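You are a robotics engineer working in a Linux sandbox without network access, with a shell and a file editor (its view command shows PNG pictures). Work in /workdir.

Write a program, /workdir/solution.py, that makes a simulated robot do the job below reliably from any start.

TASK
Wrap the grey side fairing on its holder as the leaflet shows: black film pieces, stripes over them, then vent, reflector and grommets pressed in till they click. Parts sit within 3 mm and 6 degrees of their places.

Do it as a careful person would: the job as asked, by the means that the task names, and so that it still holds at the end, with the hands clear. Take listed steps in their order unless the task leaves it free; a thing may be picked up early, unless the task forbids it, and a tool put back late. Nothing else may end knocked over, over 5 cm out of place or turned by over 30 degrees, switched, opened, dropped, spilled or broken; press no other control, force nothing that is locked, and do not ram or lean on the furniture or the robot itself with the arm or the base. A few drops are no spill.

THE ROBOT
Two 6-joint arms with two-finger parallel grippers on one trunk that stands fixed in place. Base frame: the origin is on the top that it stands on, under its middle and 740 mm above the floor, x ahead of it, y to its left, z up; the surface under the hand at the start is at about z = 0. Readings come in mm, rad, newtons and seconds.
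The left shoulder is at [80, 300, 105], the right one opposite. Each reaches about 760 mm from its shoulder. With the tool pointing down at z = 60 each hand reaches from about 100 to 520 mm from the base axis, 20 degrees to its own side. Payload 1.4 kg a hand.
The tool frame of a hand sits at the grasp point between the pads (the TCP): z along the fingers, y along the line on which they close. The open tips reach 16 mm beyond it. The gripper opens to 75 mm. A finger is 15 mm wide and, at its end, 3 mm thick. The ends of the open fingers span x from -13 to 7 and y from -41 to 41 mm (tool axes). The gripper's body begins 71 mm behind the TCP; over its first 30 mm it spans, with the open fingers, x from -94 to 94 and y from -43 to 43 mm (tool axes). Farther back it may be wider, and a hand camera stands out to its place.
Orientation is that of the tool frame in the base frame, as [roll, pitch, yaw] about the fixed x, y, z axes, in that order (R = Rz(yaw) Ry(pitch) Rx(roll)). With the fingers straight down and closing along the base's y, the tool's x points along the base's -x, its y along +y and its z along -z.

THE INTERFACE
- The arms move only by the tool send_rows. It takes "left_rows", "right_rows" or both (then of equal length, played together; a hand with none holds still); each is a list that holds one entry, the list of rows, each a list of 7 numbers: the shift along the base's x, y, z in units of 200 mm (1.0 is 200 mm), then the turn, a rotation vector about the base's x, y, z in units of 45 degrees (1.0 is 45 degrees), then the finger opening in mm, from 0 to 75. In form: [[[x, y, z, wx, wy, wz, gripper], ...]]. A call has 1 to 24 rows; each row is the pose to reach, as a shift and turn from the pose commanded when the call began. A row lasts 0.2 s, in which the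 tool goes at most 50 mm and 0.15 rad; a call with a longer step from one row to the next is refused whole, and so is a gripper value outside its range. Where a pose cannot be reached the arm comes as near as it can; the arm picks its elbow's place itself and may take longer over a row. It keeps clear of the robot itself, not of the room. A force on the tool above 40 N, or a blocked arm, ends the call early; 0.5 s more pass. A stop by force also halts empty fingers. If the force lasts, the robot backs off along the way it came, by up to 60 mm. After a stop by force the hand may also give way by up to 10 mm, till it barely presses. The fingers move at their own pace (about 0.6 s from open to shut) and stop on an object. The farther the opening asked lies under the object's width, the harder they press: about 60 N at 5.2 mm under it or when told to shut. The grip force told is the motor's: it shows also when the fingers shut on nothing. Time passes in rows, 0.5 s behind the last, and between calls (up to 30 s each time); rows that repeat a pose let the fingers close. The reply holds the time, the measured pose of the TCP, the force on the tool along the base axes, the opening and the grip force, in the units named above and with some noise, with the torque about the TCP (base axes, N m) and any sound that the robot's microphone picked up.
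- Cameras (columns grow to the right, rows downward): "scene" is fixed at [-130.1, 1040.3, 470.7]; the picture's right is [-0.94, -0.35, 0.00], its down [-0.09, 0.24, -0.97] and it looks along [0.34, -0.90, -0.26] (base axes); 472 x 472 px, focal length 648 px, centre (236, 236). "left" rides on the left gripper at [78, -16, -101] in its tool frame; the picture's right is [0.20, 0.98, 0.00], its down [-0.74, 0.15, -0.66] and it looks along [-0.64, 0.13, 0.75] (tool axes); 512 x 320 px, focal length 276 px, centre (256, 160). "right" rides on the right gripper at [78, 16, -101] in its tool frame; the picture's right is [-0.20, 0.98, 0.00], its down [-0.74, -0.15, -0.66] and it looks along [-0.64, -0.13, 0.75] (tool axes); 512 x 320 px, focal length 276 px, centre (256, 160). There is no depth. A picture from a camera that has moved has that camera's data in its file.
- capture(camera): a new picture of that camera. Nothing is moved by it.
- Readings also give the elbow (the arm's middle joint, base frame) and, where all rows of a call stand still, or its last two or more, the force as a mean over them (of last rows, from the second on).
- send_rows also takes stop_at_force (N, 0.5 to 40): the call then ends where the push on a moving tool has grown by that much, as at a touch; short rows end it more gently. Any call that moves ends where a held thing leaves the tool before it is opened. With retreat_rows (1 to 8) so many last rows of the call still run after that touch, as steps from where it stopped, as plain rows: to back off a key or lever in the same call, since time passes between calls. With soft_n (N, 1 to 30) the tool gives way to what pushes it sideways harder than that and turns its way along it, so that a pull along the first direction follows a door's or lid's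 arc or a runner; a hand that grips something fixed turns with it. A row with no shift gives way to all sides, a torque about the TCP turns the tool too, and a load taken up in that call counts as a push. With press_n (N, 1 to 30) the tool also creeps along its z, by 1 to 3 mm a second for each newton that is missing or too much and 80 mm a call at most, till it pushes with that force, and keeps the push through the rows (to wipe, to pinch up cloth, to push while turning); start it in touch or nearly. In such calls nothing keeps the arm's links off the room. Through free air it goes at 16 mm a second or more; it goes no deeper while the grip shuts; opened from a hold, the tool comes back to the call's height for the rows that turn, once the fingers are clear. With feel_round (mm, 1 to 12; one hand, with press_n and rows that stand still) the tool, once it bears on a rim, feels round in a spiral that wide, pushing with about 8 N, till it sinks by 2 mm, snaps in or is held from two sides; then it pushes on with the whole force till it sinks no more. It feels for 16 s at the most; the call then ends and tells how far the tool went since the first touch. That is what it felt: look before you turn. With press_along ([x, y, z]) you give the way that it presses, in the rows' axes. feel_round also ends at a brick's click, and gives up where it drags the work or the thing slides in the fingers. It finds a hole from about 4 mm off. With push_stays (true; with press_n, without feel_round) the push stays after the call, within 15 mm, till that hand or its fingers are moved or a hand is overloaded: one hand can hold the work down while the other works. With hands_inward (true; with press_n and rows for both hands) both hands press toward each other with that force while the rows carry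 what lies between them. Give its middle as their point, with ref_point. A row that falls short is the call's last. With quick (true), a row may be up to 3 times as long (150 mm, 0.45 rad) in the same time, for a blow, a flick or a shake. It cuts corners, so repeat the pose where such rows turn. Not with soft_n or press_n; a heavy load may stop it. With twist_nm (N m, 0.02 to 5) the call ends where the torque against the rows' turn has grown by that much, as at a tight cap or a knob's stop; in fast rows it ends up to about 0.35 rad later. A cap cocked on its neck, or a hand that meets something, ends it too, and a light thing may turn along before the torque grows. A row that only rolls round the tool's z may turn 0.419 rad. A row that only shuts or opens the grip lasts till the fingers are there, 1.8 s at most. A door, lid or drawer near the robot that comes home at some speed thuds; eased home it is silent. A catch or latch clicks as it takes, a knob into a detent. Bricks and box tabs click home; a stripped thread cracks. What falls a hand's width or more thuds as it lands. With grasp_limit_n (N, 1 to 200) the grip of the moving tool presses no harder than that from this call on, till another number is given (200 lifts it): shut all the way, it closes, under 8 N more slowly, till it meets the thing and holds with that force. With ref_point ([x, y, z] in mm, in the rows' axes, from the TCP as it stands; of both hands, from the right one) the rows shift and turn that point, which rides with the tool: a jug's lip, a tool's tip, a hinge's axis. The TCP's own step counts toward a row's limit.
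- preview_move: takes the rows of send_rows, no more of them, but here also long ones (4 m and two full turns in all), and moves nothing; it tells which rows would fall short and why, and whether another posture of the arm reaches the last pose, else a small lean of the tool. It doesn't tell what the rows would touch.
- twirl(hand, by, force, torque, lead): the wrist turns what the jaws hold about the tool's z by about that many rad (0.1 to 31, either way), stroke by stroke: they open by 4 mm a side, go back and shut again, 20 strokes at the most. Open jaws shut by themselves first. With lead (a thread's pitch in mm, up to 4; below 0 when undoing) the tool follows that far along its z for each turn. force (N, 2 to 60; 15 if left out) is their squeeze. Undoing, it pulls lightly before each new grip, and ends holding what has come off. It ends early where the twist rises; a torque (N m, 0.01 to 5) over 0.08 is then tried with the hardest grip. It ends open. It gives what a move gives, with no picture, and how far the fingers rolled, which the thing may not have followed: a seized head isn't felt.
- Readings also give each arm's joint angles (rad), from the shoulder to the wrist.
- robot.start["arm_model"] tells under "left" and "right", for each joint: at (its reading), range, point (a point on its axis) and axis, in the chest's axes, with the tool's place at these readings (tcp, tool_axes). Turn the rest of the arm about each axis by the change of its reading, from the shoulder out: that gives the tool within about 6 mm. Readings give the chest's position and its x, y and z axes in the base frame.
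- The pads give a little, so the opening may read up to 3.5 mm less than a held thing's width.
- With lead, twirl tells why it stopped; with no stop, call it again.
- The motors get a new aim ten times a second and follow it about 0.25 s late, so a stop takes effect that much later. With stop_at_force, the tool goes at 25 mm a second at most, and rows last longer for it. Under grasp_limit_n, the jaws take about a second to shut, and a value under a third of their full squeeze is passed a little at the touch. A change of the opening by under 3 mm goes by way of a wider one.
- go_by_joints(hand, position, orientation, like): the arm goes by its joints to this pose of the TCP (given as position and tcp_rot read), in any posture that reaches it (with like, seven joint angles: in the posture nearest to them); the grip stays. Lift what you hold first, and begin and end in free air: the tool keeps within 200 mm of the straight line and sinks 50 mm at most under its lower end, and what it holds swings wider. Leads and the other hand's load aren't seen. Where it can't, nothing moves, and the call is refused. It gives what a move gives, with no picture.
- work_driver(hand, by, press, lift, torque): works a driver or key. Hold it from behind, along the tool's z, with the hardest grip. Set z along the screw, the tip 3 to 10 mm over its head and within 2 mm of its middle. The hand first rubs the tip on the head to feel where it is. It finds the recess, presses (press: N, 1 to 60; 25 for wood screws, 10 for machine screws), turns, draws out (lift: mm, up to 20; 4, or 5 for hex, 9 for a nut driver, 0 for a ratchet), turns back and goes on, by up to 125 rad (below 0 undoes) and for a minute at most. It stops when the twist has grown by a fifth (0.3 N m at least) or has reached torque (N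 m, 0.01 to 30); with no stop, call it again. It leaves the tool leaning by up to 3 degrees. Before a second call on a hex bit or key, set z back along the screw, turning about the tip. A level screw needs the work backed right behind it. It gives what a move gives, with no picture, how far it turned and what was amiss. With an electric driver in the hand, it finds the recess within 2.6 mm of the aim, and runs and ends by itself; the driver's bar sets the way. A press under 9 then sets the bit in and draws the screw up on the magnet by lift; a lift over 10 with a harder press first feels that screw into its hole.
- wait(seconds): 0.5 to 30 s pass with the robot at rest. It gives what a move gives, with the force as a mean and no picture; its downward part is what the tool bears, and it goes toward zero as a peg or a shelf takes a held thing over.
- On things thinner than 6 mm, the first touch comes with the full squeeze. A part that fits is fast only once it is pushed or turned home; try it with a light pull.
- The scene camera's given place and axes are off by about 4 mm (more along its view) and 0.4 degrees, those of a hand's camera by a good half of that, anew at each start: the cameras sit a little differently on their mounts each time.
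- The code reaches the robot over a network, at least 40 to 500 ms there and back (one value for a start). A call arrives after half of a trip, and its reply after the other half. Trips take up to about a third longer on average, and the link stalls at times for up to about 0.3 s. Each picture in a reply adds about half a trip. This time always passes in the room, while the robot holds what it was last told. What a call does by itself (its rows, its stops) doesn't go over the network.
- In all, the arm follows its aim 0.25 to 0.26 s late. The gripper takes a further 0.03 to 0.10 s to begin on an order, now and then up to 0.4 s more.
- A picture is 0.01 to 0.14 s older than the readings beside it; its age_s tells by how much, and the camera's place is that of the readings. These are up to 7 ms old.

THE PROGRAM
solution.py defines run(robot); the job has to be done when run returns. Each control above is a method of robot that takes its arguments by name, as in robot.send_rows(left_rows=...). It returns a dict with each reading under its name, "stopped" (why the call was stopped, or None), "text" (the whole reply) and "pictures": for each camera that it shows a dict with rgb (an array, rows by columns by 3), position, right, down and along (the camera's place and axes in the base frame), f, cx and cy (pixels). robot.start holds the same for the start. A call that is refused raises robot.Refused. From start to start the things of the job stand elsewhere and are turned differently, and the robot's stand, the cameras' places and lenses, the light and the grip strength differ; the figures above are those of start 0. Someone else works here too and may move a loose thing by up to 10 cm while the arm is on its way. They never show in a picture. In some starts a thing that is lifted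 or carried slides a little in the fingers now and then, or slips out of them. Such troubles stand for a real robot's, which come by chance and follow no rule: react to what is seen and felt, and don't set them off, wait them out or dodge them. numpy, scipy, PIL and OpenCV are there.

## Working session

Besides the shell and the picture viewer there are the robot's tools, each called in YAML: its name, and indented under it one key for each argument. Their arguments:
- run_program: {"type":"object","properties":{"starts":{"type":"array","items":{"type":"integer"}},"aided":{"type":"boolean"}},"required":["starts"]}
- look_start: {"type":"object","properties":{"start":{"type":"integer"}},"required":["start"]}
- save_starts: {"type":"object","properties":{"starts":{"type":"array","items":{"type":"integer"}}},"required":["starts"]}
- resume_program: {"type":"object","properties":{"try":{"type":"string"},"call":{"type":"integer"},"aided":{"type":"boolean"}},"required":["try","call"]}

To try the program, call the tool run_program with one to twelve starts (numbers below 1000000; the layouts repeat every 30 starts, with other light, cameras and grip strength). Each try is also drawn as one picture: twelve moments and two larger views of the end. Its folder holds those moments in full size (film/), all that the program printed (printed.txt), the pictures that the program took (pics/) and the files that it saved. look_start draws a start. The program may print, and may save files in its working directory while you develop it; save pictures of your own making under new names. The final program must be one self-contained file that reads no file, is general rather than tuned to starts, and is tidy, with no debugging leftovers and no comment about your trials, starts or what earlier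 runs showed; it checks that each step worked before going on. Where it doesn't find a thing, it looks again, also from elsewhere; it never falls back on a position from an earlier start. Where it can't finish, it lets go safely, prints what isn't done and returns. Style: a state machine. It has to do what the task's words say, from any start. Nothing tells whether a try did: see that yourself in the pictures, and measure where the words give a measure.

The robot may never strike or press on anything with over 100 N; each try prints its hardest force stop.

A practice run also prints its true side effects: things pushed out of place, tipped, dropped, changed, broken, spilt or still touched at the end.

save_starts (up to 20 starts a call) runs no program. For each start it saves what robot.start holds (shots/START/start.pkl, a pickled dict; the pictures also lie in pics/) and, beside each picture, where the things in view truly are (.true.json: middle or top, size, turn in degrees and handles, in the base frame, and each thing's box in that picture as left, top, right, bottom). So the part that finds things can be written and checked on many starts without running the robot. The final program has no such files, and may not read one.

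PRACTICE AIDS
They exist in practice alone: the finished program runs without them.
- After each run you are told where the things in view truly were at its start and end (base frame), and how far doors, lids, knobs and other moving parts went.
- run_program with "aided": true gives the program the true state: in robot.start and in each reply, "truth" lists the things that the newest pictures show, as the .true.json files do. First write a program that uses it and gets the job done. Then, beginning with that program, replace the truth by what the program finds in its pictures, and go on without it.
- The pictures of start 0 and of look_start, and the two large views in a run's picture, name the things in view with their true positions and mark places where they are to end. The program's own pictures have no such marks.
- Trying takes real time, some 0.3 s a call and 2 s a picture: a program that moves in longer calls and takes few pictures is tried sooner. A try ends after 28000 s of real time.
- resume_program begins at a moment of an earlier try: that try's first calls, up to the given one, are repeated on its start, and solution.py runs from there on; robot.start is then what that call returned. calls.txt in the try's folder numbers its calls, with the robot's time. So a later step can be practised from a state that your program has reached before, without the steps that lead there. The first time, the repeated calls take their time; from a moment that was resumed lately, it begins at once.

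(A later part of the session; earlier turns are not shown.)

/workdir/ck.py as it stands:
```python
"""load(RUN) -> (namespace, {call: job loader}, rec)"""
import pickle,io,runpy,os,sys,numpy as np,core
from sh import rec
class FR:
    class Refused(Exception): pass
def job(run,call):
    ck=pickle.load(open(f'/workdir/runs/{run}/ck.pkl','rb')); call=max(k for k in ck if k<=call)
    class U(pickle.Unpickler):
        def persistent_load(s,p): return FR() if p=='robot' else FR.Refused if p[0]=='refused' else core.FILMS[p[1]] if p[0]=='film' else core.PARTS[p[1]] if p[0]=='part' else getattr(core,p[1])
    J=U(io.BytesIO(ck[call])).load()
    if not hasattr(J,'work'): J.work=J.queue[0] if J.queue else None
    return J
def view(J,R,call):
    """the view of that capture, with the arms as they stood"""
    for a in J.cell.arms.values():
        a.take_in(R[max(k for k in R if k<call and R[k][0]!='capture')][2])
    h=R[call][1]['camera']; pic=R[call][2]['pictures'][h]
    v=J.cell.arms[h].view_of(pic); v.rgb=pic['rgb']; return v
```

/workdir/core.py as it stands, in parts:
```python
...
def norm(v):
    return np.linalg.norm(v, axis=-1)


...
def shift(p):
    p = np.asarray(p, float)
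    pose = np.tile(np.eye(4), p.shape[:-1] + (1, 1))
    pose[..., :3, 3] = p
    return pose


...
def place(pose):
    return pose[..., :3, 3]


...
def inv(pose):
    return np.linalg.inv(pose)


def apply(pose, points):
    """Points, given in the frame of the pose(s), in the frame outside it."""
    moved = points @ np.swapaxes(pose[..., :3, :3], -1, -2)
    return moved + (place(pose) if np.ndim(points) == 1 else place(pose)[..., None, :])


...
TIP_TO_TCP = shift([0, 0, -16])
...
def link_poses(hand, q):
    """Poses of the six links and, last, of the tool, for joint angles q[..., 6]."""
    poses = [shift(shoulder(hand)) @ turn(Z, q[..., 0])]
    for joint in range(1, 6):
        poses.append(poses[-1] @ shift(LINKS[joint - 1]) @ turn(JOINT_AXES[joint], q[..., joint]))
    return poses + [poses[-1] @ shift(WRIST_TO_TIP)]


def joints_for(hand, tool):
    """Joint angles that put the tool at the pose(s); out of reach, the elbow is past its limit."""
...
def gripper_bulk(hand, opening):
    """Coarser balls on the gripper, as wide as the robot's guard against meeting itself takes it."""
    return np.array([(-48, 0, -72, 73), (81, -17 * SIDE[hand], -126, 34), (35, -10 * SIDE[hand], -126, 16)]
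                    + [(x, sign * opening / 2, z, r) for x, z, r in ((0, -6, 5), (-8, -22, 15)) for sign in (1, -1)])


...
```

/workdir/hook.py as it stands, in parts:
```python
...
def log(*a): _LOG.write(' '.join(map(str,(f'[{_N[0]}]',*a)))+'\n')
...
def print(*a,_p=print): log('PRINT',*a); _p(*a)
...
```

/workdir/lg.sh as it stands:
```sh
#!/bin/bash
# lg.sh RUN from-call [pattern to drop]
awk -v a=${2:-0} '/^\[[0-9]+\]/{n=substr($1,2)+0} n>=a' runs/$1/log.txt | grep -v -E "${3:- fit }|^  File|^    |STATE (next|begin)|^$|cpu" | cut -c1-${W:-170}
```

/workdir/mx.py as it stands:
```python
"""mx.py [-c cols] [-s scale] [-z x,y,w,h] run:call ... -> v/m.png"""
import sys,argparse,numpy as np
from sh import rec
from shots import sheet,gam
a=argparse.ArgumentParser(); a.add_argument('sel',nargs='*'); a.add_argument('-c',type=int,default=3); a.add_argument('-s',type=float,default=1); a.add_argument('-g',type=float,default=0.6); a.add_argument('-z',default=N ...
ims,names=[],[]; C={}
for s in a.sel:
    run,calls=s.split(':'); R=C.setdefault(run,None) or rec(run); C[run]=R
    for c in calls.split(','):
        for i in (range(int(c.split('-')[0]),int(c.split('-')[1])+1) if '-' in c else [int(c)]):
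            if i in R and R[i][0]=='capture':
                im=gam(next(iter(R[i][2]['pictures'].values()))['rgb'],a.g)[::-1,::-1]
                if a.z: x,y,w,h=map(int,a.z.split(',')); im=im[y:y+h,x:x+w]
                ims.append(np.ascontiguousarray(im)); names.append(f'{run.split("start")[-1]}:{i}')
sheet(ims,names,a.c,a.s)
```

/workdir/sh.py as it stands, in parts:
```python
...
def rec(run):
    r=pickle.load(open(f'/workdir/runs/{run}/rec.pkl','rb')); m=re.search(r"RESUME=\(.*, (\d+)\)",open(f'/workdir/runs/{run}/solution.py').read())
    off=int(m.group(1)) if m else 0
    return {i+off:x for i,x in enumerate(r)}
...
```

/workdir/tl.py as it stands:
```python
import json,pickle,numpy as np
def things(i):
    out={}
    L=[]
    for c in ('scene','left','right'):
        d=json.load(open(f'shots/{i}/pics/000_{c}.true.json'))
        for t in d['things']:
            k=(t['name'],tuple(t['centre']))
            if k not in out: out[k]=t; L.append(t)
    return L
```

```bash
cd /workdir && cat sh.py | head -20; cat > t_body.py <<'E'
from core import *
from sh import rec
import glob,re
np.set_printoptions(precision=0,suppress=True,linewidth=200)
for d in sorted(glob.glob('runs/0[3-6]*_start*')):
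    try: L=open(d+'/log.txt').read()
    except: continue
    ms=re.findall(r"\[(\d+)\]   ! send_rows \['(\w+)_rows'\].*robot's body; short by ([\d.]+)",L)
    if not ms: continue
    R=rec(d.split('/')[1]); last=None
    for n,h,s in ms:
        n=int(n)
        if n not in R: continue
        o=R[n][2]
        T=shift(o[h+'_position']); T[:3,:3]=Rotation.from_euler('xyz',o[h+'_tcp_rot']).as_matrix(); T=T@inv(TIP_TO_TCP)
        if last is not None and norm(place(T)-last)<10: continue
        last=place(T); b=gripper_bulk(h,30); q=joints_for(h,T); l=link_poses(h,q)
        print(d[5:],n,h,s,'tip',place(T),'body',apply(T,b[0,:3]),'cam',apply(T,b[1,:3]),'wrist',place(l[5]),'j3',place(l[3]),'q',np.degrees(q))
E
python3 t_body.py
```

```text
"""sh.py RUN call call ... : sheet of the captures at those log call numbers (rotated 180)"""
import pickle,sys,numpy as np,argparse,re
from shots import sheet,gam
def rec(run):
    r=pickle.load(open(f'/workdir/runs/{run}/rec.pkl','rb')); m=re.search(r"RESUME=\(.*, (\d+)\)",open(f'/workdir/runs/{run}/solution.py').read())
    off=int(m.group(1)) if m else 0
    return {i+off:x for i,x in enumerate(r)}
if __name__=='__main__':
    a=argparse.ArgumentParser(); a.add_argument('run'); a.add_argument('sel',nargs='*'); a.add_argument('-c',type=int,default=3); a.add_argument('-s',type=float,default=1); a.add_argument('-g',type=float,default=0.7); a=a.parse_args()
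    R=rec(a.run); idx=[]
    for x in a.sel: idx+=[i for i in range(*map(int,x.split(':'))) if i in R] if ':' in x else [int(x)]
    idx=[i for i in idx if R[i][0]=='capture']
    sheet([gam(next(iter(R[i][2]['pictures'].values()))['rgb'],a.g) for i in idx],[f"{i} {R[i][1]['camera']}" for i in idx],a.c,a.s,rot=True)
031_start23 94 right 1.0 tip [ 238. -318.   44.] body [ 271. -319.  124.] cam [ 135. -295.  151.] wrist [ 245. -316.  231.] j3 [ 230. -315.  304.] q [ -5. -22. 136.  54.   0.  -2.]
031_start26 94 right 4.0 tip [ 240. -303.   71.] body [ 259. -308.  155.] cam [ 121. -280.  161.] wrist [ 216. -308.  257.] j3 [ 190. -307.  326.] q [ -3. -33. 137.  55.  -2.   2.]
031_start29 90 right 2.0 tip [ 202. -381.   44.] body [ 238. -402.  120.] cam [ 126. -327.  162.] wrist [ 223. -399.  229.] j3 [ 217. -395.  303.] q [-31. -18. 134.  59.  -2.  -4.]
062_start1 267 right 4.0 tip [173. -97.  41.] body [ 160. -109.  126.] cam [  49. -177.   73.] wrist [  98. -162.  201.] j3 [  86. -207.  258.] q [ 75. -41. 155.  25.  24.  27.]
062_start1 280 right 3.0 tip [ 141. -121.   20.] body [ 132. -131.  105.] cam [  14. -193.   58.] wrist [  71. -179.  184.] j3 [  67. -218.  247.] q [ 85. -45. 159.  34.  30.  41.]
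062_start27 205 right 6.0 tip [ 176. -119.   47.] body [ 159. -127.  132.] cam [  42. -183.   76.] wrist [  88. -169.  205.] j3 [  79. -211.  266.] q [ 78. -43. 154.  33.  32.  34.]
```

View /workdir/start0/pics/000_scene.png

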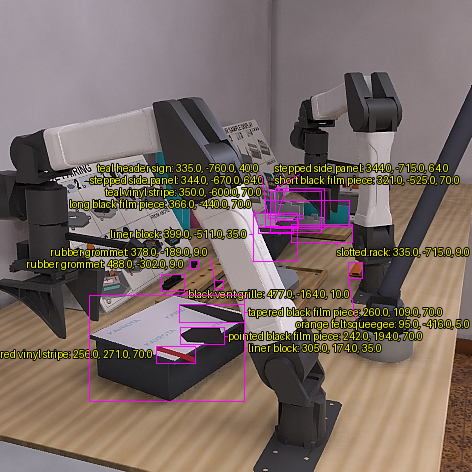

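```bash
cd /workdir && W=230 ./lg.sh 062_start2 87 | grep -v -E "scan|probe" | head -150
```

```text
[87]   ! send_rows ['left_rows'] heard: snap
[87] push -10.0 force [ 2.3 -1.7  9.2] part-goal [ 0.07 -1.55 -0.91] op 14.3 snap
[90] STATE check vent t 178.5
[96] examine reflector [257. 205.  11.] None
[254] examine reflector [ 307. -287.   11.] None
[260] examine reflector [ 394. -207.   11.] (array([ 393.2, -206.7,    9.4]), 'tilt 118')
[260] STATE approach reflector t 581.8
[260] plan reflector right None cost 2.7 lean -120 roll 0 op 32 pick z [ 0.03 -0.02 -1.  ] x [-1.    0.03 -0.03] place z [-0.03 -0.01 -1.  ] x [ 0.52  0.85 -0.03] [ 330. -340.   14.]
[263] locate [2.4 0.1 0.4] True 
[263] STATE take reflector t 590.2
[266] locate [0.8 1.1 0.2] True 
[269] locate [-2.1  5.7 -0.8] False 
[269] in_hand False tips [3.7 0.  5.7] turn [0. 0. 0.] opening 17.6
[269] STATE set_down reflector t 597.5
[274] STATE look_again reflector t 609.7
[281] examine reflector [ 330. -341.   14.] (array([ 329.3, -347.4,    9.5]), 'tilt 129')
[281] STATE approach reflector t 624.1
[281] PRINT Trouble: neither arm can take the reflector where it lies
[281] STATE look_again reflector t 624.1
[289] examine reflector [ 330. -347.   12.] (array([ 326.8, -346.8,   12.7]), 'tilt 114')
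[289] STATE approach reflector t 643.3
[289] plan reflector right None cost 0.4 lean -130 roll 0 op 39 pick z [ 0.27  0.08 -0.96] x [-0.96  0.01 -0.27] place z [-0.07 -0.27 -0.96] x [ 0.49  0.83 -0.27] [ 230. -380.   14.]
[292] locate [2.9 1.1 0.2] True 
[292] STATE take reflector t 650.5
[295] locate [ 0.6 -0.2  0. ] True 
[297] locate [ 0.1 -1.  -0.1] True 
[299] locate [-0.1  0.8  0.1] True 
[301] PRINT Trouble: the reflector is not in the fingers
[301] STATE look_again reflector t 661.5
[308] examine reflector [ 328. -347.   12.] (array([ 339.3, -334.9,    7.8]), 'tilt 108')
[308] STATE approach reflector t 676.4
[308] plan reflector right None cost 1.8 lean -130 roll 0 op 39 pick z [ 0.38 -0.11 -0.92] x [-0.92 -0.13 -0.37] place z [ 0.11  0.38 -0.92] x [ 0.13 -0.92 -0.37] [ 330. -340.   13.]
[311] locate [ 4.7 -1.5  0. ] True 
[311] STATE take reflector t 684.9
[313]   ! send_rows ['right_rows'] stopped in row 5 (right hand): the force on the tool passed its limit at 40 N (the readings are from after the stop); the commanded pose is now the measured one
[314] locate [-5.8  1.2 -0.9] False 
[316] locate [ 5.6 -0.   0.7] False 
[318] locate [-5.4 -1.2 -0.8] False 
[321] locate [0.3 3.7 0.7] False 
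[321] in_hand False tips [ 7.8 -1.4 -3.7] turn [-0. -0. -0.] opening 16.2
[321] STATE set_down reflector t 696.7
[326] STATE look_again reflector t 709.1
[334] examine reflector [ 330. -339.   13.] (array([ 335.3, -337.6,    6.4]), 'tilt 110')
[334] STATE approach reflector t 727.9
[334] plan reflector right None cost 5.7 lean -130 roll 0 op 39 pick z [ 0.38  0.01 -0.92] x [-0.84  0.43 -0.34] place z [ 0.01 -0.38 -0.92] x [ 0.43  0.84 -0.34] [ 230. -380.   13.]
[337] locate [4.5 1.5 0.2] True 
[337] STATE take reflector t 735.8
[340] locate [ 0.6 -0.2 -0. ] True 
[342] locate [-0.9 -0.1 -0.1] True 
[344] locate [ 0.2 -0.   0. ] True 
[347] locate [-4.3 -2.1 -3.7] False 
[347] in_hand False tips [2.9 0.5 2.7] turn [ 0. -0.  0.] opening 19.3
[347] STATE set_down reflector t 746.7
[352] STATE look_again reflector t 758.1
[358] examine reflector [ 230. -381.   13.] None
[382] examine reflector [ 534. -201.   11.] (array([ 529. , -201.6,   11.6]), 'tilt 112')
[382] STATE approach reflector t 833.4
[382] plan reflector right None cost 0.9 lean -125 roll 0 op 39 pick z [ 0.26 -0.05 -0.96] x [-0.9  -0.38 -0.22] place z [ 0.18  0.2  -0.96] x [-0.12 -0.97 -0.22] [190.  80.  14.]
[385] locate [3.6 0.  0.2] True 
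[385] STATE take reflector t 840.1
[388] locate [-0.2  1.2 -0.1] False 
[391] locate [-2.8  4.3 -1.5] False 
[391] in_hand False tips [ 1.8 -0.3  5. ] turn [ 0. -0. -0.] opening 17.1
[391] STATE set_down reflector t 847.8
[396] STATE look_again reflector t 860.6
[403] examine reflector [190.  81.  13.] (array([188.7,  85.5,  12.1]), 'tilt 130')
[403] STATE approach reflector t 875.0
[403] plan reflector left None cost 0.0 lean -130 roll 0 op 39 pick z [-0.01 -0.01 -1.  ] x [-0.94  0.33  0.01] place z [ 0.01 -0.01 -1.  ] x [-0.33 -0.94  0.01] [190. 160.  14.]
[406] locate [ 0. -0.  0.] False 
[406] STATE take reflector t 882.0
[409] locate [-0.  0. -0.] False 
[412] locate [-1.8 -4.5 -0.9] False 
[412] in_hand False tips [1.7 0.  4.8] turn [ 0. -0.  0.] opening 16.8
[412] STATE set_down reflector t 889.5
[417] STATE look_again reflector t 900.9
[424] examine reflector [190. 161.  14.] (array([190.1, 164.6,  10.9]), 'tilt 112')
[424] STATE approach reflector t 914.6
[424] plan reflector left None cost 0.1 lean -115 roll 0 op 39 pick z [ 0.07 -0.01 -1.  ] x [-0.61  0.79 -0.06] place z [ 0.03 -0.07 -1.  ] x [ 0.38  0.92 -0.06] [190. 220.  14.]
[427] locate [ 0. -0.  0.] False 
[427] STATE take reflector t 922.7
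[430] locate [ 2.2 -0.9  0.4] True 
[433] locate [-3.  -5.5 -1.6] False 
[433] in_hand False tips [1.6 0.  6.6] turn [0. 0. 0.] opening 17.5
[433] STATE set_down reflector t 930.1
[438] STATE look_again reflector t 940.7
[444] examine reflector [190. 219.  13.] (array([185.6, 217.7,  10.8]), 'tilt 112')
[444] STATE approach reflector t 949.5
[444] plan reflector left None cost 0.6 lean -95 roll 0 op 39 pick z [-0.22  0.19 -0.96] x [-0.79  0.55  0.29] place z [ 0.19  0.22 -0.96] x [0.55 0.79 0.29] [210. 220.  14.]
[447] locate [ 2.2 -0.4  0.8] False 
[447] STATE take reflector t 957.2
[450] locate [0.2 1.2 0.1] False 
[453] locate [ 0.3 -3.7  0.6] False 
[453] in_hand False tips [2.2 0.  4.9] turn [0. 0. 0.] opening 17.1
[453] STATE set_down reflector t 964.9
[458] STATE look_again reflector t 976.2
[458] PRINT Trouble: the reflector cannot be brought to its hole
[458] STATE give_up  t 976.2
[458] STATE finish  t 976.2
[459] PRINT Amiss: the reflector is not done; the grommet is not done; the grommet is not done; the grommet is not done
```

```bash
cd /workdir && sed -n '/^def spot_parts/,$p' src/f_find.py; sed -n '/^class Part/,$p' src/d_things.py; cat t_ex.py
```

```text
def spot_parts(view):
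    """Blobs that may be loose parts: for each its place, its kind and how unlike that kind it is."""
    spots = []
    black, orange = part_colours(view)
    blocked = cv2.dilate(view.covered, np.ones((3, 3)), borderValue=1)
    for mask, kinds in ((black, ((VENT, 70, 30), (GROMMET, 22, 19))), (orange, ((REFLECTOR, 23, 20),))):
        mask = cv2.morphologyEx(((mask > 0.5) & (view.covered == 0)).astype(np.uint8), cv2.MORPH_OPEN, np.ones((3, 3)))
        for outline in cv2.findContours(mask, cv2.RETR_EXTERNAL, cv2.CHAIN_APPROX_NONE)[0]:
            centre, size, _ = cv2.minAreaRect(outline)
            point = view.on_level(vec(*centre) + 0.5, 11)
            size = (np.sort(size)[::-1] + 1) * view.depth(point) / view.focal
            doubt, kind = min(((abs(np.log(size / usual)).sum(), kind) for kind, *usual in kinds), key=lambda k: k[0])
            doubt += 0.25 * blocked[outline[:, 0, 1], outline[:, 0, 0]].any()
            if doubt < 1.1 and view.depth(point) < 520:
                spots.append((point, kind, doubt))
    return spots


def match_part(view, part, near, attitudes, reach):
    """For each attitude of the part: how well it matches within reach of a point, and on which ray."""
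    scale = 1.2 * view.focal / view.depth(near)
    half, wander = int(part.radius / 1.2) + 4, int(reach / 1.2)
    cells = np.arange(-half - wander, half + wander + 1)
    centre = view.project(near)
    black, orange = part_colours(view)
    evidence = (2 * np.dstack([black, orange, np.maximum(black, orange * part.lens)]) - 1) * (view.covered == 0)[..., None]
    evidence[[0, -1]] = evidence[:, [0, -1]] = 0
    patch = sample(evidence.astype(np.float32), centre + scale * np.dstack(np.meshgrid(cells, cells)))
    scores, rays = [], []
    for attitude in attitudes:
        pose, drawing = shift(near) @ attitude @ shift(-part.middle), np.zeros((6 * half + 3,) * 2 + (3,), np.float32)
        paints = [(piece, (1, 0, 0)) for piece in part.pieces]
        if part.lens:
            paints = (paints[:-1] + [(part.pieces[-1], (0, 1, 0))])[::1 if apply(inv(pose), view.eye)[2] > 0 else -1]
        for piece, paint in paints:
            fill(drawing, 3 * ((view.project(apply(pose, piece)) - centre) / scale + half + 0.5), paint)
        kernel = cv2.resize(drawing, None, fx=1 / 3, fy=1 / 3, interpolation=cv2.INTER_AREA)
        inside = kernel.sum(-1)
        kernel[..., 2] = inside - cv2.dilate(inside, np.ones((3, 3)), iterations=3)
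        _, score, _, spot = cv2.minMaxLoc(cv2.matchTemplate(patch, kernel / abs(kernel).sum(), cv2.TM_CCORR))
        scores.append(score)
        rays.append(view.ray(centre + scale * (vec(*spot) - wander)))
    return np.array(scores), np.array(rays)


def fit_jointly(views, part, pose, tilt):
    """Fits the part in views whose cameras may each be a little off."""
    views = [copy.copy(view) for view in views]
    for _ in range(2):
        for view in views:
            alone = Fit([view], part.edges, pose, (4, 4, 4, 1e-4, 1e-4, 1e-4), (8, 5, 3))
            view.camera = shift(place(pose) - place(alone.pose)) @ view.camera
        fit = Fit(views, part.edges, pose, (2, 2, 2, tilt, tilt, 0.1), (4, 3, 2))
        pose = fit.pose
    return fit


def recognise(views, part, near):
    """The pose of such a part near a point, from views in different directions, or None."""
    def match(attitudes, reach):
        scores, rays = map(np.array, zip(*(match_part(view, part, near, attitudes, reach) for view in views)))
        across = np.eye(3) - rays[..., None] * rays[..., None, :]
        pull = sum(a @ view.eye for a, view in zip(across, views)) + 0.01 * near
        return scores.mean(0), np.linalg.solve(across.sum(0) + 0.01 * np.eye(3), pull[..., None])[..., 0]

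    scores, middles = match(part.attitudes[::3], 24)
    near = middles[scores.argmax()]
    scores, middles = match(part.attitudes, 8)
    upright = part.attitudes[:, 2, 2] > 0.99
    best = (0.55, None)
    for k in [*np.argsort(-scores * upright)[:1 + 2 * (not part.round)], *np.argsort(-scores * ~upright)[:5]]:
        if scores[k] > 0.45:
            pose = shift(middles[k]) @ part.attitudes[k] @ shift(-part.middle)
            fit = fit_jointly(views, part, pose, 0.02 if upright[k] else 0.15)
            best = max(best, (fit.share + 0.06 * upright[k], fit.pose), key=lambda b: b[0])
    return best[1]


def locate_part(view, part, guess, spread):
    """The pose of a part that lies within some spread (base axes) of the guess, and whether its edges fit.

    The pose is None if the part is not there. The size of a blurred outline tells little of its
    distance, so only the direction to it is used.
    """
    shown, middle = view.shows(apply(guess, part.points)).mean(), apply(guess, part.middle)

    def placed(pose, ray):
        across = np.eye(3) - np.outer(ray, ray)
        step = spread * np.linalg.lstsq(across * spread, across @ (view.eye - middle), rcond=1e-6)[0]
        return shift(middle + step - apply(pose, part.middle)) @ pose

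    (score,), (ray,) = match_part(view, part, middle, [shift(-place(guess)) @ guess], 4 + 2 * spread[0])
    if score < 0.3 * shown:
        return None, False
    pose = placed(guess, ray)
    fit = Fit([view], part.edges, pose, (2, 2, 2, 0.004, 0.004, 0.004 if part.round else 0.06), (5, 4, 3, 2))
    if fit.found < 12 or fit.share < 0.55:
        return pose, False
    return placed(fit.pose, unit(apply(fit.pose, part.middle) - view.eye)), True


class Part:
    """A kind of press-in part. Its frame lies under its head, with the peg along -z.

    The pads hold it at the height grip_at. Put down, it rights itself from a tilt of rights. Its peg is
    in the hole once it has sunk by sinks. The fairing bears so many newtons on it without tipping.
    """

    def __init__(self, name, pieces, places, grip_at, rights, sinks, bears, lens=False, bore=0):
        self.name, self.pieces, self.places, self.lens, self.bore = name, pieces, places, lens, bore
        self.grip_at, self.rights, self.sinks, self.bears = grip_at, rights, sinks, bears
        points = np.vstack(pieces)
        self.low, self.high = points.min(0), points.max(0)
        self.middle, self.radius = (self.low + self.high) / 2, norm(self.high - self.low) / 2
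        self.points, self.depth = points, -self.low[2]
        self.round = self.high[0] < 1.2 * self.high[1]
        if self.round:
            tilts = [(heading, tilt, 0) for tilt in range(0, 181, 18)
                     for heading in 360 * spaced([0], [360 * np.sin(deg(tilt))], 18)]
        else:
            tilts = itertools.product(range(0, 360, 10), [0], range(0, 360, 30))
        self.attitudes = np.array([turn(Z, a) @ turn(Y, b) @ turn(X, c) for a, b, c in deg(list(tilts))])

    def width(self, grasp):
        """How wide the part is between fingers that hold it so."""
        return np.ptp(self.points @ grasp[..., :3, 1, None], axis=-2)[..., 0] - (0 if self.round else 5)

    def edges(self, view, pose):
        edges = Edges.outline(self.pieces, [DARK] * len(self.pieces), view, pose)
        sight = unit(apply(inv(pose), view.eye))[2]
        if self.lens and sight > 0:
            return Edges.join([edges[edges.points[:, 2] < 6.3], Edges.outline(self.pieces[-1:], [ORANGE], view, pose)])
        if self.bore and abs(sight) > 0.5:
            return Edges.join([edges, Edges.circle((self.high if sight > 0 else self.low) * Z, self.bore, DARK, 10)])
        return edges


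LOUVRES = [slab((x - 3, w, 2.1), (x + 3, w, 2.1), (x + 1.4, w, 11.9), (x + 2.1, w, 11.9))
           for x, w in np.linspace((-24.2, 5.6), (23.8, 9.2), 7)]
VENT = Part('vent', [*LOUVRES, slab((-32.4, 9.6, 0), (-32.4, 9.6, 2.1), (32.4, 13.9, 0), (32.4, 13.9, 2.1)),
                     slab((-28, 5.3, 0), (-28, 5.3, -7), (28, 9.3, 0), (28, 9.3, -7))],
            {'vent': SLOT.mean(0)}, grip_at=9.5, rights=deg(35), sinks=4.5, bears=20)
REFLECTOR = Part('reflector', [lathe((11.9, 0), (11.9, 6.3)), lathe((3, 0), (3, -9)),
                               lathe((11.1, 6.4), (11.1, 9), (9, 11))],
                 {'reflector': REFLECTOR_HOLE}, grip_at=3.8, rights=deg(5), sinks=3.5, bears=20, lens=True)
GROMMET = Part('grommet', [lathe((9.3, 0), (9.3, 8.4), (8, 9.6)), lathe((5.5, 0), (5.5, -6.2), (4.3, -7.4))],
               {f'grommet {k + 1}': hole for k, hole in enumerate(LUG_HOLES)},
               grip_at=5, rights=deg(14), sinks=3.5, bears=11, bore=2.5)
PARTS = [VENT, REFLECTOR, GROMMET]


"""t_ex.py run:call ... the two examine views before that call, with the recognised pose"""
import sys,ck,core,cv2,numpy as np,re
from core import *
from shots import sheet,gam
np.set_printoptions(precision=1,suppress=True)
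ims=[];names=[]
def crop(v,part,P,near,k=4,h=50):
    im=np.ascontiguousarray(cv2.resize(gam(v.rgb,0.6),None,fx=k,fy=k,interpolation=cv2.INTER_CUBIC))
    im[np.kron(v.covered,np.ones((k,k)))>0]//=2
    if P is not None:
        for p in v.project(apply(P,part.edges(v,P).points)): cv2.circle(im,tuple((k*p).astype(int).tolist()),1,(0,255,0),-1)
    c=(k*v.project(near)).astype(int); x=np.clip(c[0]-k*h,0,k*(512-2*h)); y=np.clip(c[1]-k*h,0,k*(320-2*h))
    return np.ascontiguousarray(im[y:y+2*k*h,x:x+2*k*h][::-1,::-1])
if __name__=='__main__':
  for s in sys.argv[1:]:
    run,call=s.split(':'); call=int(call); J=ck.job(run,call); R=ck.rec(run); w=J.work
    caps=[k for k in R if R[k][0]=='capture']; before=[k for k in caps if k<=call][-2:]; after=[k for k in caps if k>call][:1]
    print(s,place(w.pose),w.pose[:3,2]*100)
    for c in before+after: ims.append(crop(ck.view(J,R,c),w.part,w.pose,place(w.pose),*((4,50) if w.part.round else (2,100)))); names.append(f'{run[9:]}:{c}')
  sheet(ims,names,6,0.66)
```

```bash
cd /workdir && python3 mx.py -c 3 062_start2:90-97 && W=200 ./lg.sh 062_start2 90 | head -12; python3 -c "
import tl
for i in (2,29,26,23):
    print(i,[(t['name'],t['centre'],t.get('tilt')) for t in tl.things(i) if any(k in t['name'] for k in ('grommet','refl','vent','block','fairing'))])"
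```

```text
[90] STATE check vent t 178.5
[96] examine reflector [257. 205.  11.] None
[98] scan unseen 426 [('g', 307, -289, 0.2), ('g', 531, -199, 0.1), ('g', 476, 66, 0.8), ('g', 396, -204, 0.4), ('g', 285, 293, 0.2)]
[101] scan unseen 403 [('g', 307, -289, 0.2), ('g', 476, 66, 0.8), ('g', 396, -204, 0.4), ('v', 423, -265, 1.1), ('g', 531, -199, 0.1), ('g', 285, 293, 0.2)]
[104] scan unseen 351 [('g', 307, -289, 0.2), ('g', 476, 66, 0.8), ('g', 396, -204, 0.4), ('v', 423, -265, 1.1), ('g', 531, -199, 0.1), ('g', 285, 293, 0.2)]
[106] scan unseen 344 [('g', 307, -289, 0.2), ('g', 476, 66, 0.8), ('g', 396, -204, 0.4), ('v', 423, -265, 1.1), ('g', 531, -199, 0.1), ('g', 285, 293, 0.2)]
[108] scan unseen 340 [('g', 307, -289, 0.2), ('g', 476, 66, 0.8), ('g', 396, -204, 0.4), ('v', 423, -265, 1.1), ('g', 531, -199, 0.1), ('g', 285, 293, 0.2)]
[110] scan unseen 336 [('g', 307, -289, 0.2), ('g', 476, 66, 0.8), ('g', 396, -204, 0.4), ('v', 423, -265, 1.1), ('g', 531, -199, 0.1), ('g', 285, 293, 0.2)]
[113] scan unseen 327 [('g', 307, -289, 0.2), ('g', 476, 66, 0.8), ('g', 396, -204, 0.4), ('v', 423, -265, 1.1), ('g', 531, -199, 0.1), ('g', 285, 293, 0.2), ('v', 475, 73, 1.1)]
[116] scan unseen 304 [('g', 307, -289, 0.2), ('g', 476, 66, 0.8), ('g', 396, -204, 0.4), ('v', 423, -265, 1.1), ('g', 531, -199, 0.1), ('g', 285, 293, 0.2), ('v', 475, 73, 1.1), ('g', 238, -240, 1.1)
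[119] scan unseen 301 [('g', 307, -289, 0.2), ('g', 476, 66, 0.8), ('v', 423, -265, 1.1), ('g', 285, 293, 0.2), ('v', 475, 73, 1.1), ('g', 238, -240, 1.1), ('g', 395, -205, 0.4), ('g', 531, -199, 0.1)
[122] scan unseen 278 [('g', 307, -289, 0.2), ('g', 476, 66, 0.8), ('v', 423, -265, 1.1), ('v', 475, 73, 1.1), ('g', 238, -240, 1.1), ('g', 395, -205, 0.4), ('g', 531, -199, 0.1), ('g', 285, 293, 0.2)
2 [('black vent grille', [538.0, 74.0, 10.0], 0), ('orange reflector', [259.0, 201.0, 10.0], 0), ('rubber grommet', [526.0, -210.0, 9.0], 0), ('rubber grommet', [391.0, -213.0, 9.0], 0), ('rubber grommet', [300.0, -295.0, 9.0], 93), ('liner block', [435.0, 260.0, 35.0], 0), ('liner block', [454.0, -374.0, 35.0], 0), ('grey side fairing', [318.0, -41.0, 27.0], 0)]
29 [('black vent grille', [212.0, 135.0, 10.0], 0), ('orange reflector', [315.0, -386.0, 10.0], 0), ('rubber grommet', [536.0, -190.0, 9.0], 0), ('rubber grommet', [200.0, -385.0, 9.0], 93), ('rubber grommet', [531.0, -86.0, 9.0], 0), ('liner block', [461.0, 178.0, 35.0], 0), ('liner block', [450.0, -425.0, 35.0], 0)]
26 [('black vent grille', [427.0, -18.0, 11.0], 59), ('orange reflector', [451.0, 227.0, 10.0], 0), ('rubber grommet', [539.0, -127.0, 9.0], 0), ('rubber grommet', [311.0, -189.0, 9.0], 0), ('rubber grommet', [229.0, -302.0, 18.0], 0), ('liner block', [434.0, -315.0, 35.0], 0), ('liner block', [359.0, 386.0, 35.0], 0)]
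23 [('black vent grille', [175.0, 14.0, 10.0], 0), ('orange reflector', [536.0, -166.0, 10.0], 0), ('rubber grommet', [256.0, -311.0, 9.0], 0), ('rubber grommet', [484.0, -292.0, 9.0], 0), ('rubber grommet', [429.0, -563.0, 9.0], 0), ('liner block', [377.0, 197.0, 35.0], 0)]
```

View /workdir/v/m.png

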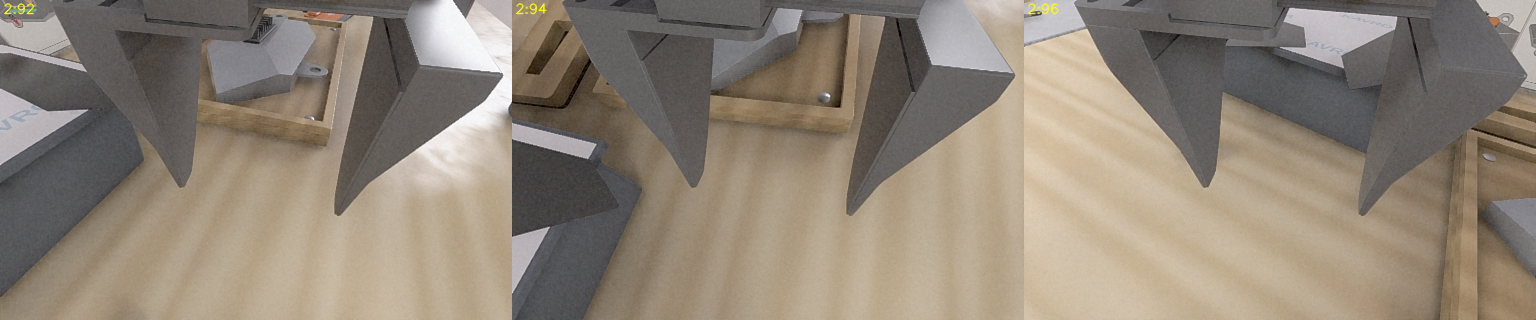

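```bash
cd /workdir && cat > t_tr.py <<'E'
"""t_tr.py run key : true places of things over the run"""
import sys,ck,numpy as np
R=ck.rec(sys.argv[1]); keys=sys.argv[2:]; last={}
for n in sorted(R):
    o=R[n][2]
    for t in o.get('truth') or []:
        if any(k in t['name'] for k in keys):
            c=t.get('centre') or t.get('middle'); k=t['name']; v=(tuple(np.round(c).tolist()),t.get('tilt'))
            S=last.setdefault(k,[])
            if not any(np.abs(np.subtract(v[0],s[0])).max()<3 for s in S): S.append(v); print(n,k,v,t.get('yaw'))
E
python3 t_tr.py 062_start2 reflector block; echo; python3 t_tr.py 062_start29 reflector block; ls runs/062_start2; cat runs/062_start2/printed.txt | tail -20
```

```text
0 orange reflector ((259.0, 201.0, 10.0), 0) 34.0
0 liner block ((435.0, 260.0, 35.0), 0) -96.0
0 liner block ((454.0, -374.0, 35.0), 0) -85.0
91 orange reflector ((288.0, 290.0, 10.0), 180) -66.0
280 liner block ((454.0, -389.0, 35.0), 0) -78.0
301 liner block ((454.0, -392.0, 35.0), 0) -77.0
319 liner block ((457.0, -394.0, 35.0), 0) -76.0
320 liner block ((459.0, -397.0, 44.0), 5) -77.0
327 liner block ((460.0, -397.0, 35.0), 0) -77.0
341 liner block ((463.0, -397.0, 35.0), 0) -78.0

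0 orange reflector ((315.0, -386.0, 10.0), 0) 59.0
0 liner block ((461.0, 178.0, 35.0), 0) -84.0
0 liner block ((450.0, -425.0, 35.0), 0) -79.0
calls.txt
ck.pkl
film
film.png
log.txt
pics
printed.txt
rec.pkl
solution.py
Trouble: neither arm can take the reflector where it lies
Trouble: the reflector is not in the fingers
Trouble: the reflector cannot be brought to its hole
Amiss: the reflector is not done; the grommet is not done; the grommet is not done; the grommet is not done
```

```bash
cd /workdir && W=230 ./lg.sh 062_start29 80 | grep -v -E "scan|probe" | head -50;  W=230 ./lg.sh 062_start26 40 | grep -v -E "scan|probe" | head -20
```

```text
[80] locate [ 1.   0.9 -0. ] True 
[80] STATE take vent t 151.3
[83] locate [-0.4  0.4 -0. ] True 
[86] locate [-2.1  0.9  0.3] True 
[86] in_hand True tips [-1.  -0.9  6.7] turn [0. 0. 2.] opening 14.3
[86] STATE bring vent t 158.7
[88] locate [ 0.2 -0.5 -0. ] True 
[88] in_hand True tips [-0.9 -0.4  6.7] turn [0. 0. 2.] opening 14.3
[88] STATE touch vent t 163.6
[91] locate [ 5.2  0.5 -0.7] True 
[91] in_hand True tips [ 4.3 -0.7  7.8] turn [ 0. -0.  2.] opening 14.3
[91] touch tips [ 6.7 -0.2  5.4] at [-13.8   4.3   7.1] goal [ 0.7  1.1 -0.5]
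[91] STATE slide vent t 167.3
[93] STATE push_home vent t 174.8
[94]   ! send_rows ['left_rows'] heard: snap
[94] push -10.0 force [-0.5  0.1  9.2] part-goal [-8.38 -0.76 -1.48] op 14.1 snap
[97] STATE check vent t 179.9
[104] examine reflector [ 324. -382.   11.] (array([ 323.2, -381. ,   11.1]), 'tilt 0')
[104] STATE approach reflector t 194.3
[104] plan reflector right reflector cost 0.0 lean 0 roll 0 op 39 pick z [-0. -0. -1.] x [ 0.65  0.76 -0.  ] place z [ 0. -0. -1.] x [-0.35  0.94 -0.  ] [ 326. -163.   42.]
[107] locate None False 
[107] PRINT Trouble: the reflector is no longer where it was
[107] STATE look_again reflector t 203.3
[113] examine reflector [ 323. -381.   12.] (array([ 324.1, -381.7,    9.5]), 'tilt 0')
[113] STATE approach reflector t 212.9
[113] plan reflector right reflector cost 0.2 lean 0 roll 0 op 39 pick z [-0.  0. -1.] x [ 0.65  0.76 -0.  ] place z [ 0. -0. -1.] x [-0.35  0.94 -0.  ] [ 326. -163.   42.]
[116] locate None False 
[116] PRINT Trouble: the reflector is no longer where it was
[116] STATE look_again reflector t 221.9
[122] examine reflector [ 324. -382.   10.] (array([ 323.8, -381.5,    9.5]), 'tilt 0')
[122] STATE approach reflector t 232.4
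[122] plan reflector right reflector cost 0.3 lean 0 roll 0 op 39 pick z [ 0.   -0.01 -1.  ] x [ 0.63  0.77 -0.  ] place z [ 0. -0. -1.] x [-0.35  0.94 -0.  ] [ 326. -163.   42.]
[125] locate None False 
[125] PRINT Trouble: the reflector is no longer where it was
[125] STATE look_again reflector t 241.5
[131] examine reflector [ 324. -381.   11.] (array([ 323.6, -381.2,   10.5]), 'tilt 0')
[131] STATE approach reflector t 252.2
[131] plan reflector right reflector cost 0.0 lean 0 roll 0 op 39 pick z [ 0. -0. -1.] x [ 0.63  0.78 -0.  ] place z [ 0. -0. -1.] x [-0.35  0.94 -0.  ] [ 326. -163.   42.]
[134] locate None False 
[134] PRINT Trouble: the reflector is no longer where it was
[134] STATE look_again reflector t 260.4
[140] examine reflector [ 324. -381.   11.] (array([ 324.5, -380.5,    9.1]), 'tilt 0')
[140] STATE approach reflector t 270.0
[140] plan reflector right reflector cost 0.2 lean 0 roll 0 op 39 pick z [ 0. -0. -1.] x [0.66 0.75 0.  ] place z [ 0. -0. -1.] x [-0.35  0.94 -0.  ] [ 326. -163.   42.]
[143] locate None False 
[143] PRINT Trouble: the reflector is no longer where it was
[143] STATE give_up  t 278.4
[143] STATE finish  t 278.4
[144] PRINT Amiss: the reflector is not done; the grommet is not done; the grommet is not done; the grommet is not done
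[42] STATE find_blocks survey of the bench t 100.0
[57] examine vent [433. -19.  11.] (array([431.9, -18.9,  14. ]), 'tilt 2')
[57] STATE approach vent t 142.2
[57] PRINT Trouble: neither arm can take the vent where it lies
[57] STATE look_again vent t 142.2
[63] examine vent [432. -19.  16.] (array([433.3, -20.4,  13. ]), 'tilt 3')
[63] STATE approach vent t 162.9
[63] PRINT Trouble: neither arm can take the vent where it lies
[63] STATE look_again vent t 162.9
[70] examine vent [433. -20.  15.] (array([432.9, -19.6,  12.7]), 'tilt 2')
[70] STATE approach vent t 187.3
[70] PRINT Trouble: neither arm can take the vent where it lies
[70] STATE look_again vent t 187.3
[77] examine vent [433. -20.  15.] (array([433.1, -19.4,  11.7]), 'tilt 1')
[77] STATE approach vent t 211.6
[77] PRINT Trouble: neither arm can take the vent where it lies
[77] STATE look_again vent t 211.6
[84] examine vent [433. -19.  14.] (array([432.1, -20.1,  14.5]), 'tilt 3')
[84] STATE approach vent t 236.7
[84] PRINT Trouble: neither arm can take the vent where it lies
```

```bash
cd /workdir && python3 - <<'E'
import ck,numpy as np
from core import *
np.set_printoptions(precision=0,suppress=True,linewidth=200)
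R=ck.rec('062_start2')
for n in sorted(R)[:100]:
    o=R[n][2]
    s=[(np.round(t.get('centre')),t.get('tilt')) for t in o.get('truth') or [] if 'reflector' in t['name']]
    if n>40: print(n,R[n][0],list(R[n][1].keys())[:1],R[n][1].get('camera',''),o.get('t'),np.array(o.get('left_position',[0])),s,o.get('heard'))
E
W=200 ./lg.sh 062_start2 40 | head -40
```

```text
41 send_rows ['right_rows']  78.7 [332. 385. 225.] [(array([259., 201.,  10.]), 0)] None
42 capture ['camera'] right None [0] [(array([259., 201.,  10.]), 0)] None
43 send_rows ['right_rows']  81.0 [332. 385. 225.] [(array([259., 201.,  10.]), 0)] None
44 capture ['camera'] right None [0] [(array([259., 201.,  10.]), 0)] None
45 send_rows ['right_rows']  84.1 [332. 385. 225.] [(array([259., 201.,  10.]), 0)] None
46 send_rows ['left_rows']  86.2 [297. 306. 177.] [(array([259., 201.,  10.]), 0)] None
47 capture ['camera'] left None [0] [(array([259., 201.,  10.]), 0)] None
48 send_rows ['left_rows']  87.9 [329. 377. 225.] [(array([259., 201.,  10.]), 0)] None
49 send_rows ['right_rows']  92.2 [329. 377. 225.] [(array([259., 201.,  10.]), 0)] None
50 capture ['camera'] right None [0] [(array([259., 201.,  10.]), 0)] None
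51 send_rows ['right_rows']  94.8 [329. 377. 225.] [(array([259., 201.,  10.]), 0)] None
52 capture ['camera'] right None [0] [(array([259., 201.,  10.]), 0)] None
53 send_rows ['right_rows']  98.5 [329. 377. 225.] [(array([259., 201.,  10.]), 0)] None
54 send_rows ['left_rows']  102.5 [257.  87. 188.] [(array([259., 201.,  10.]), 0)] None
55 capture ['camera'] left None [0] [(array([259., 201.,  10.]), 0)] None
56 send_rows ['left_rows']  106.2 [329. 378. 229.] [(array([259., 201.,  10.]), 0)] None
57 send_rows ['right_rows']  110.6 [329. 379. 229.] [(array([259., 201.,  10.]), 0)] None
58 capture ['camera'] right None [0] [(array([259., 201.,  10.]), 0)] None
59 send_rows ['right_rows']  116.5 [329. 379. 229.] [(array([259., 201.,  10.]), 0)] None
60 send_rows ['right_rows']  119.9 [329. 379. 229.] [(array([259., 201.,  10.]), 0)] None
61 capture ['camera'] right None [0] [(array([259., 201.,  10.]), 0)] None
62 send_rows ['right_rows']  125.3 [329. 379. 229.] [(array([259., 201.,  10.]), 0)] None
63 send_rows ['left_rows']  129.2 [533.  72.  76.] [(array([259., 201.,  10.]), 0)] None
64 capture ['camera'] left None [0] [(array([259., 201.,  10.]), 0)] None
65 send_rows ['left_rows']  132.6 [513.  41.  63.] [(array([259., 201.,  10.]), 0)] None
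66 capture ['camera'] left None [0] [(array([259., 201.,  10.]), 0)] None
67 send_rows ['left_rows']  138.3 [533.  69.  74.] [(array([259., 201.,  10.]), 0)] None
68 capture ['camera'] left None [0] [(array([259., 201.,  10.]), 0)] None
69 send_rows ['left_rows']  147.3 [533.  78.  77.] [(array([259., 201.,  10.]), 0)] None
70 send_rows ['left_rows']  148.9 [532.  79.  56.] [(array([259., 201.,  10.]), 0)] None
71 capture ['camera'] left None [0] [(array([259., 201.,  10.]), 0)] None
72 send_rows ['left_rows']  150.5 [536.  78.  64.] [(array([259., 201.,  10.]), 0)] None
73 capture ['camera'] left None [0] [(array([259., 201.,  10.]), 0)] None
74 send_rows ['left_rows']  151.9 [537.  76.  49.] [(array([259., 201.,  10.]), 0)] None
75 send_rows ['left_rows']  153.9 [538.  72.  33.] [(array([259., 201.,  10.]), 0)] None
76 capture ['camera'] left None [0] [(array([259., 201.,  10.]), 0)] None
77 send_rows ['left_rows']  156.1 [539.  72.  31.] [(array([259., 201.,  10.]), 0)] None
78 send_rows ['left_rows']  158.3 [534.  78.  61.] [(array([259., 201.,  10.]), 0)] None
79 capture ['camera'] left None [0] [(array([259., 201.,  10.]), 0)] None
80 send_rows ['left_rows']  161.7 [321. -22.  99.] [(array([259., 201.,  10.]), 0)] None
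81 capture ['camera'] left None [0] [(array([259., 201.,  10.]), 0)] None
82 send_rows ['left_rows']  163.7 [324. -10.  79.] [(array([259., 201.,  10.]), 0)] None
83 send_rows ['left_rows']  165.7 [326. -13.  72.] [(array([259., 201.,  10.]), 0)] None
84 capture ['camera'] left None [0] [(array([259., 201.,  10.]), 0)] None
85 send_rows ['left_rows']  171.4 [320. -17.  70.] [(array([259., 201.,  10.]), 0)] None
86 send_rows ['left_rows']  173.3 [319. -22.  66.] [(array([259., 201.,  10.]), 0)] None
87 send_rows ['left_rows']  174.6 [318. -22.  64.] [(array([259., 201.,  10.]), 0)] snap
88 send_rows ['left_rows']  175.8 [319. -22.  66.] [(array([259., 201.,  10.]), 0)] None
89 send_rows ['left_rows']  177.1 [320. -24.  68.] [(array([259., 201.,  10.]), 0)] None
90 send_rows ['left_rows']  178.5 [321. -21.  97.] [(array([259., 201.,  10.]), 0)] None
91 send_rows ['left_rows']  181.3 [258. 205.  59.] [(array([288., 290.,  10.]), 180)] None
92 capture ['camera'] left None [0] [(array([288., 290.,  10.]), 180)] None
93 send_rows ['left_rows']  183.4 [263. 158.  58.] [(array([288., 290.,  10.]), 180)] None
94 capture ['camera'] left None [0] [(array([288., 290.,  10.]), 180)] None
95 send_rows ['left_rows']  188.4 [254. 198.  57.] [(array([288., 290.,  10.]), 180)] None
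96 capture ['camera'] left None [0] [(array([288., 290.,  10.]), 180)] None
97 send_rows ['left_rows']  193.6 [245. 216. 190.] [(array([288., 290.,  10.]), 180)] None
98 capture ['camera'] left None [0] [(array([288., 290.,  10.]), 180)] None
99 send_rows ['left_rows']  199.5 [292. 216. 156.] [(array([288., 290.,  10.]), 180)] None
[44] STATE find_blocks survey of the bench t 81.0
[52] scan unseen 767 [('g', 532, -198, 0.5)]
[55] scan unseen 667 [('g', 532, -198, 0.5), ('v', 532, 68, 0.7), ('r', 257, 205, 0.1)]
[58] scan unseen 547 [('v', 532, 68, 0.7), ('r', 257, 205, 0.1), ('g', 307, -289, 0.2), ('g', 531, -199, 0.1)]
[61] scan unseen 500 [('r', 257, 205, 0.1), ('g', 307, -289, 0.2), ('g', 531, -199, 0.1), ('g', 476, 66, 0.8), ('v', 538, 82, 0.1), ('g', 396, -204, 0.4)]
[68] examine vent [538.  82.  11.] (array([537.7,  83.7,   6.5]), 'tilt 3')
[68] STATE approach vent t 138.3
[68] plan vent left vent cost 4.2 lean -10 roll -12 op 38 pick z [ 0.13 -0.2  -0.97] x [ 0.18  0.97 -0.17] place z [ 0.   -0.17 -0.98] x [-0.01  0.98 -0.17] [321. -14.  42.]
[71] locate [-0.3  1.4  0. ] True 
[73] locate [ 0.3 -0.4 -0. ] True 
[73] STATE take vent t 150.5
[76] locate [-1.  -1.1 -0.2] True 
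[79] locate [-2.1  0.7  0.1] True 
[79] in_hand True tips [-2.1 -0.7  5.5] turn [-0.  0.  2.] opening 14.3
[79] STATE bring vent t 158.3
[81] locate [-1.3 -0.6  0. ] True 
[81] in_hand True tips [-3.4 -0.1  5.3] turn [-0.  0.  2.] opening 14.3
[81] STATE touch vent t 161.7
[84] locate [ 0.3  0.  -0. ] True 
[84] in_hand True tips [-3.1 -0.2  5.4] turn [-0.  0.  2.] opening 14.3
[84] touch tips [-2.5 -0.1  4.6] at [-8.   5.5  7.2] goal [ 0.1 -0.2 -0.9]
[84] STATE slide vent t 165.7
[86] probe [0. 0.] -> [ 0.71 -0.9   1.47] turn [ 0.22 -0.63 -0.18] F [-0.9  2.   1. ] 
[86] STATE push_home vent t 173.3
[87]   ! send_rows ['left_rows'] heard: snap
[87] push -10.0 force [ 2.3 -1.7  9.2] part-goal [ 0.07 -1.55 -0.91] op 14.3 snap
[90] STATE check vent t 178.5
[96] examine reflector [257. 205.  11.] None
[98] scan unseen 426 [('g', 307, -289, 0.2), ('g', 531, -199, 0.1), ('g', 476, 66, 0.8), ('g', 396, -204, 0.4), ('g', 285, 293, 0.2)]
[101] scan unseen 403 [('g', 307, -289, 0.2), ('g', 476, 66, 0.8), ('g', 396, -204, 0.4), ('v', 423, -265, 1.1), ('g', 531, -199, 0.1), ('g', 285, 293, 0.2)]
[104] scan unseen 351 [('g', 307, -289, 0.2), ('g', 476, 66, 0.8), ('g', 396, -204, 0.4), ('v', 423, -265, 1.1), ('g', 531, -199, 0.1), ('g', 285, 293, 0.2)]
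[106] scan unseen 344 [('g', 307, -289, 0.2), ('g', 476, 66, 0.8), ('g', 396, -204, 0.4), ('v', 423, -265, 1.1), ('g', 531, -199, 0.1), ('g', 285, 293, 0.2)]
[108] scan unseen 340 [('g', 307, -289, 0.2), ('g', 476, 66, 0.8), ('g', 396, -204, 0.4), ('v', 423, -265, 1.1), ('g', 531, -199, 0.1), ('g', 285, 293, 0.2)]
[110] scan unseen 336 [('g', 307, -289, 0.2), ('g', 476, 66, 0.8), ('g', 396, -204, 0.4), ('v', 423, -265, 1.1), ('g', 531, -199, 0.1), ('g', 285, 293, 0.2)]
[113] scan unseen 327 [('g', 307, -289, 0.2), ('g', 476, 66, 0.8), ('g', 396, -204, 0.4), ('v', 423, -265, 1.1), ('g', 531, -199, 0.1), ('g', 285, 293, 0.2), ('v', 475, 73, 1.1)]
[116] scan unseen 304 [('g', 307, -289, 0.2), ('g', 476, 66, 0.8), ('g', 396, -204, 0.4), ('v', 423, -265, 1.1), ('g', 531, -199, 0.1), ('g', 285, 293, 0.2), ('v', 475, 73, 1.1), ('g', 238, -240, 1.1)
[119] scan unseen 301 [('g', 307, -289, 0.2), ('g', 476, 66, 0.8), ('v', 423, -265, 1.1), ('g', 285, 293, 0.2), ('v', 475, 73, 1.1), ('g', 238, -240, 1.1), ('g', 395, -205, 0.4), ('g', 531, -199, 0.1)
[122] scan unseen 278 [('g', 307, -289, 0.2), ('g', 476, 66, 0.8), ('v', 423, -265, 1.1), ('v', 475, 73, 1.1), ('g', 238, -240, 1.1), ('g', 395, -205, 0.4), ('g', 531, -199, 0.1), ('g', 285, 293, 0.2)
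[125] scan unseen 276 [('g', 476, 66, 0.8), ('v', 423, -265, 1.1), ('v', 475, 73, 1.1), ('g', 238, -240, 1.1), ('g', 531, -199, 0.1), ('g', 305, -288, 0.1), ('g', 394, -207, 0.0), ('g', 285, 293, 0.2)
[128] scan unseen 265 [('g', 476, 66, 0.8), ('v', 423, -265, 1.1), ('v', 475, 73, 1.1), ('g', 238, -240, 1.1), ('g', 285, 293, 0.2), ('g', 307, -287, 0.0), ('g', 531, -199, 0.1), ('g', 394, -207, 0.0)
```

```bash
cd /workdir && python3 mx.py -c 3 062_start29:100-107 062_start26:53-57
```

```text
(no output)
```

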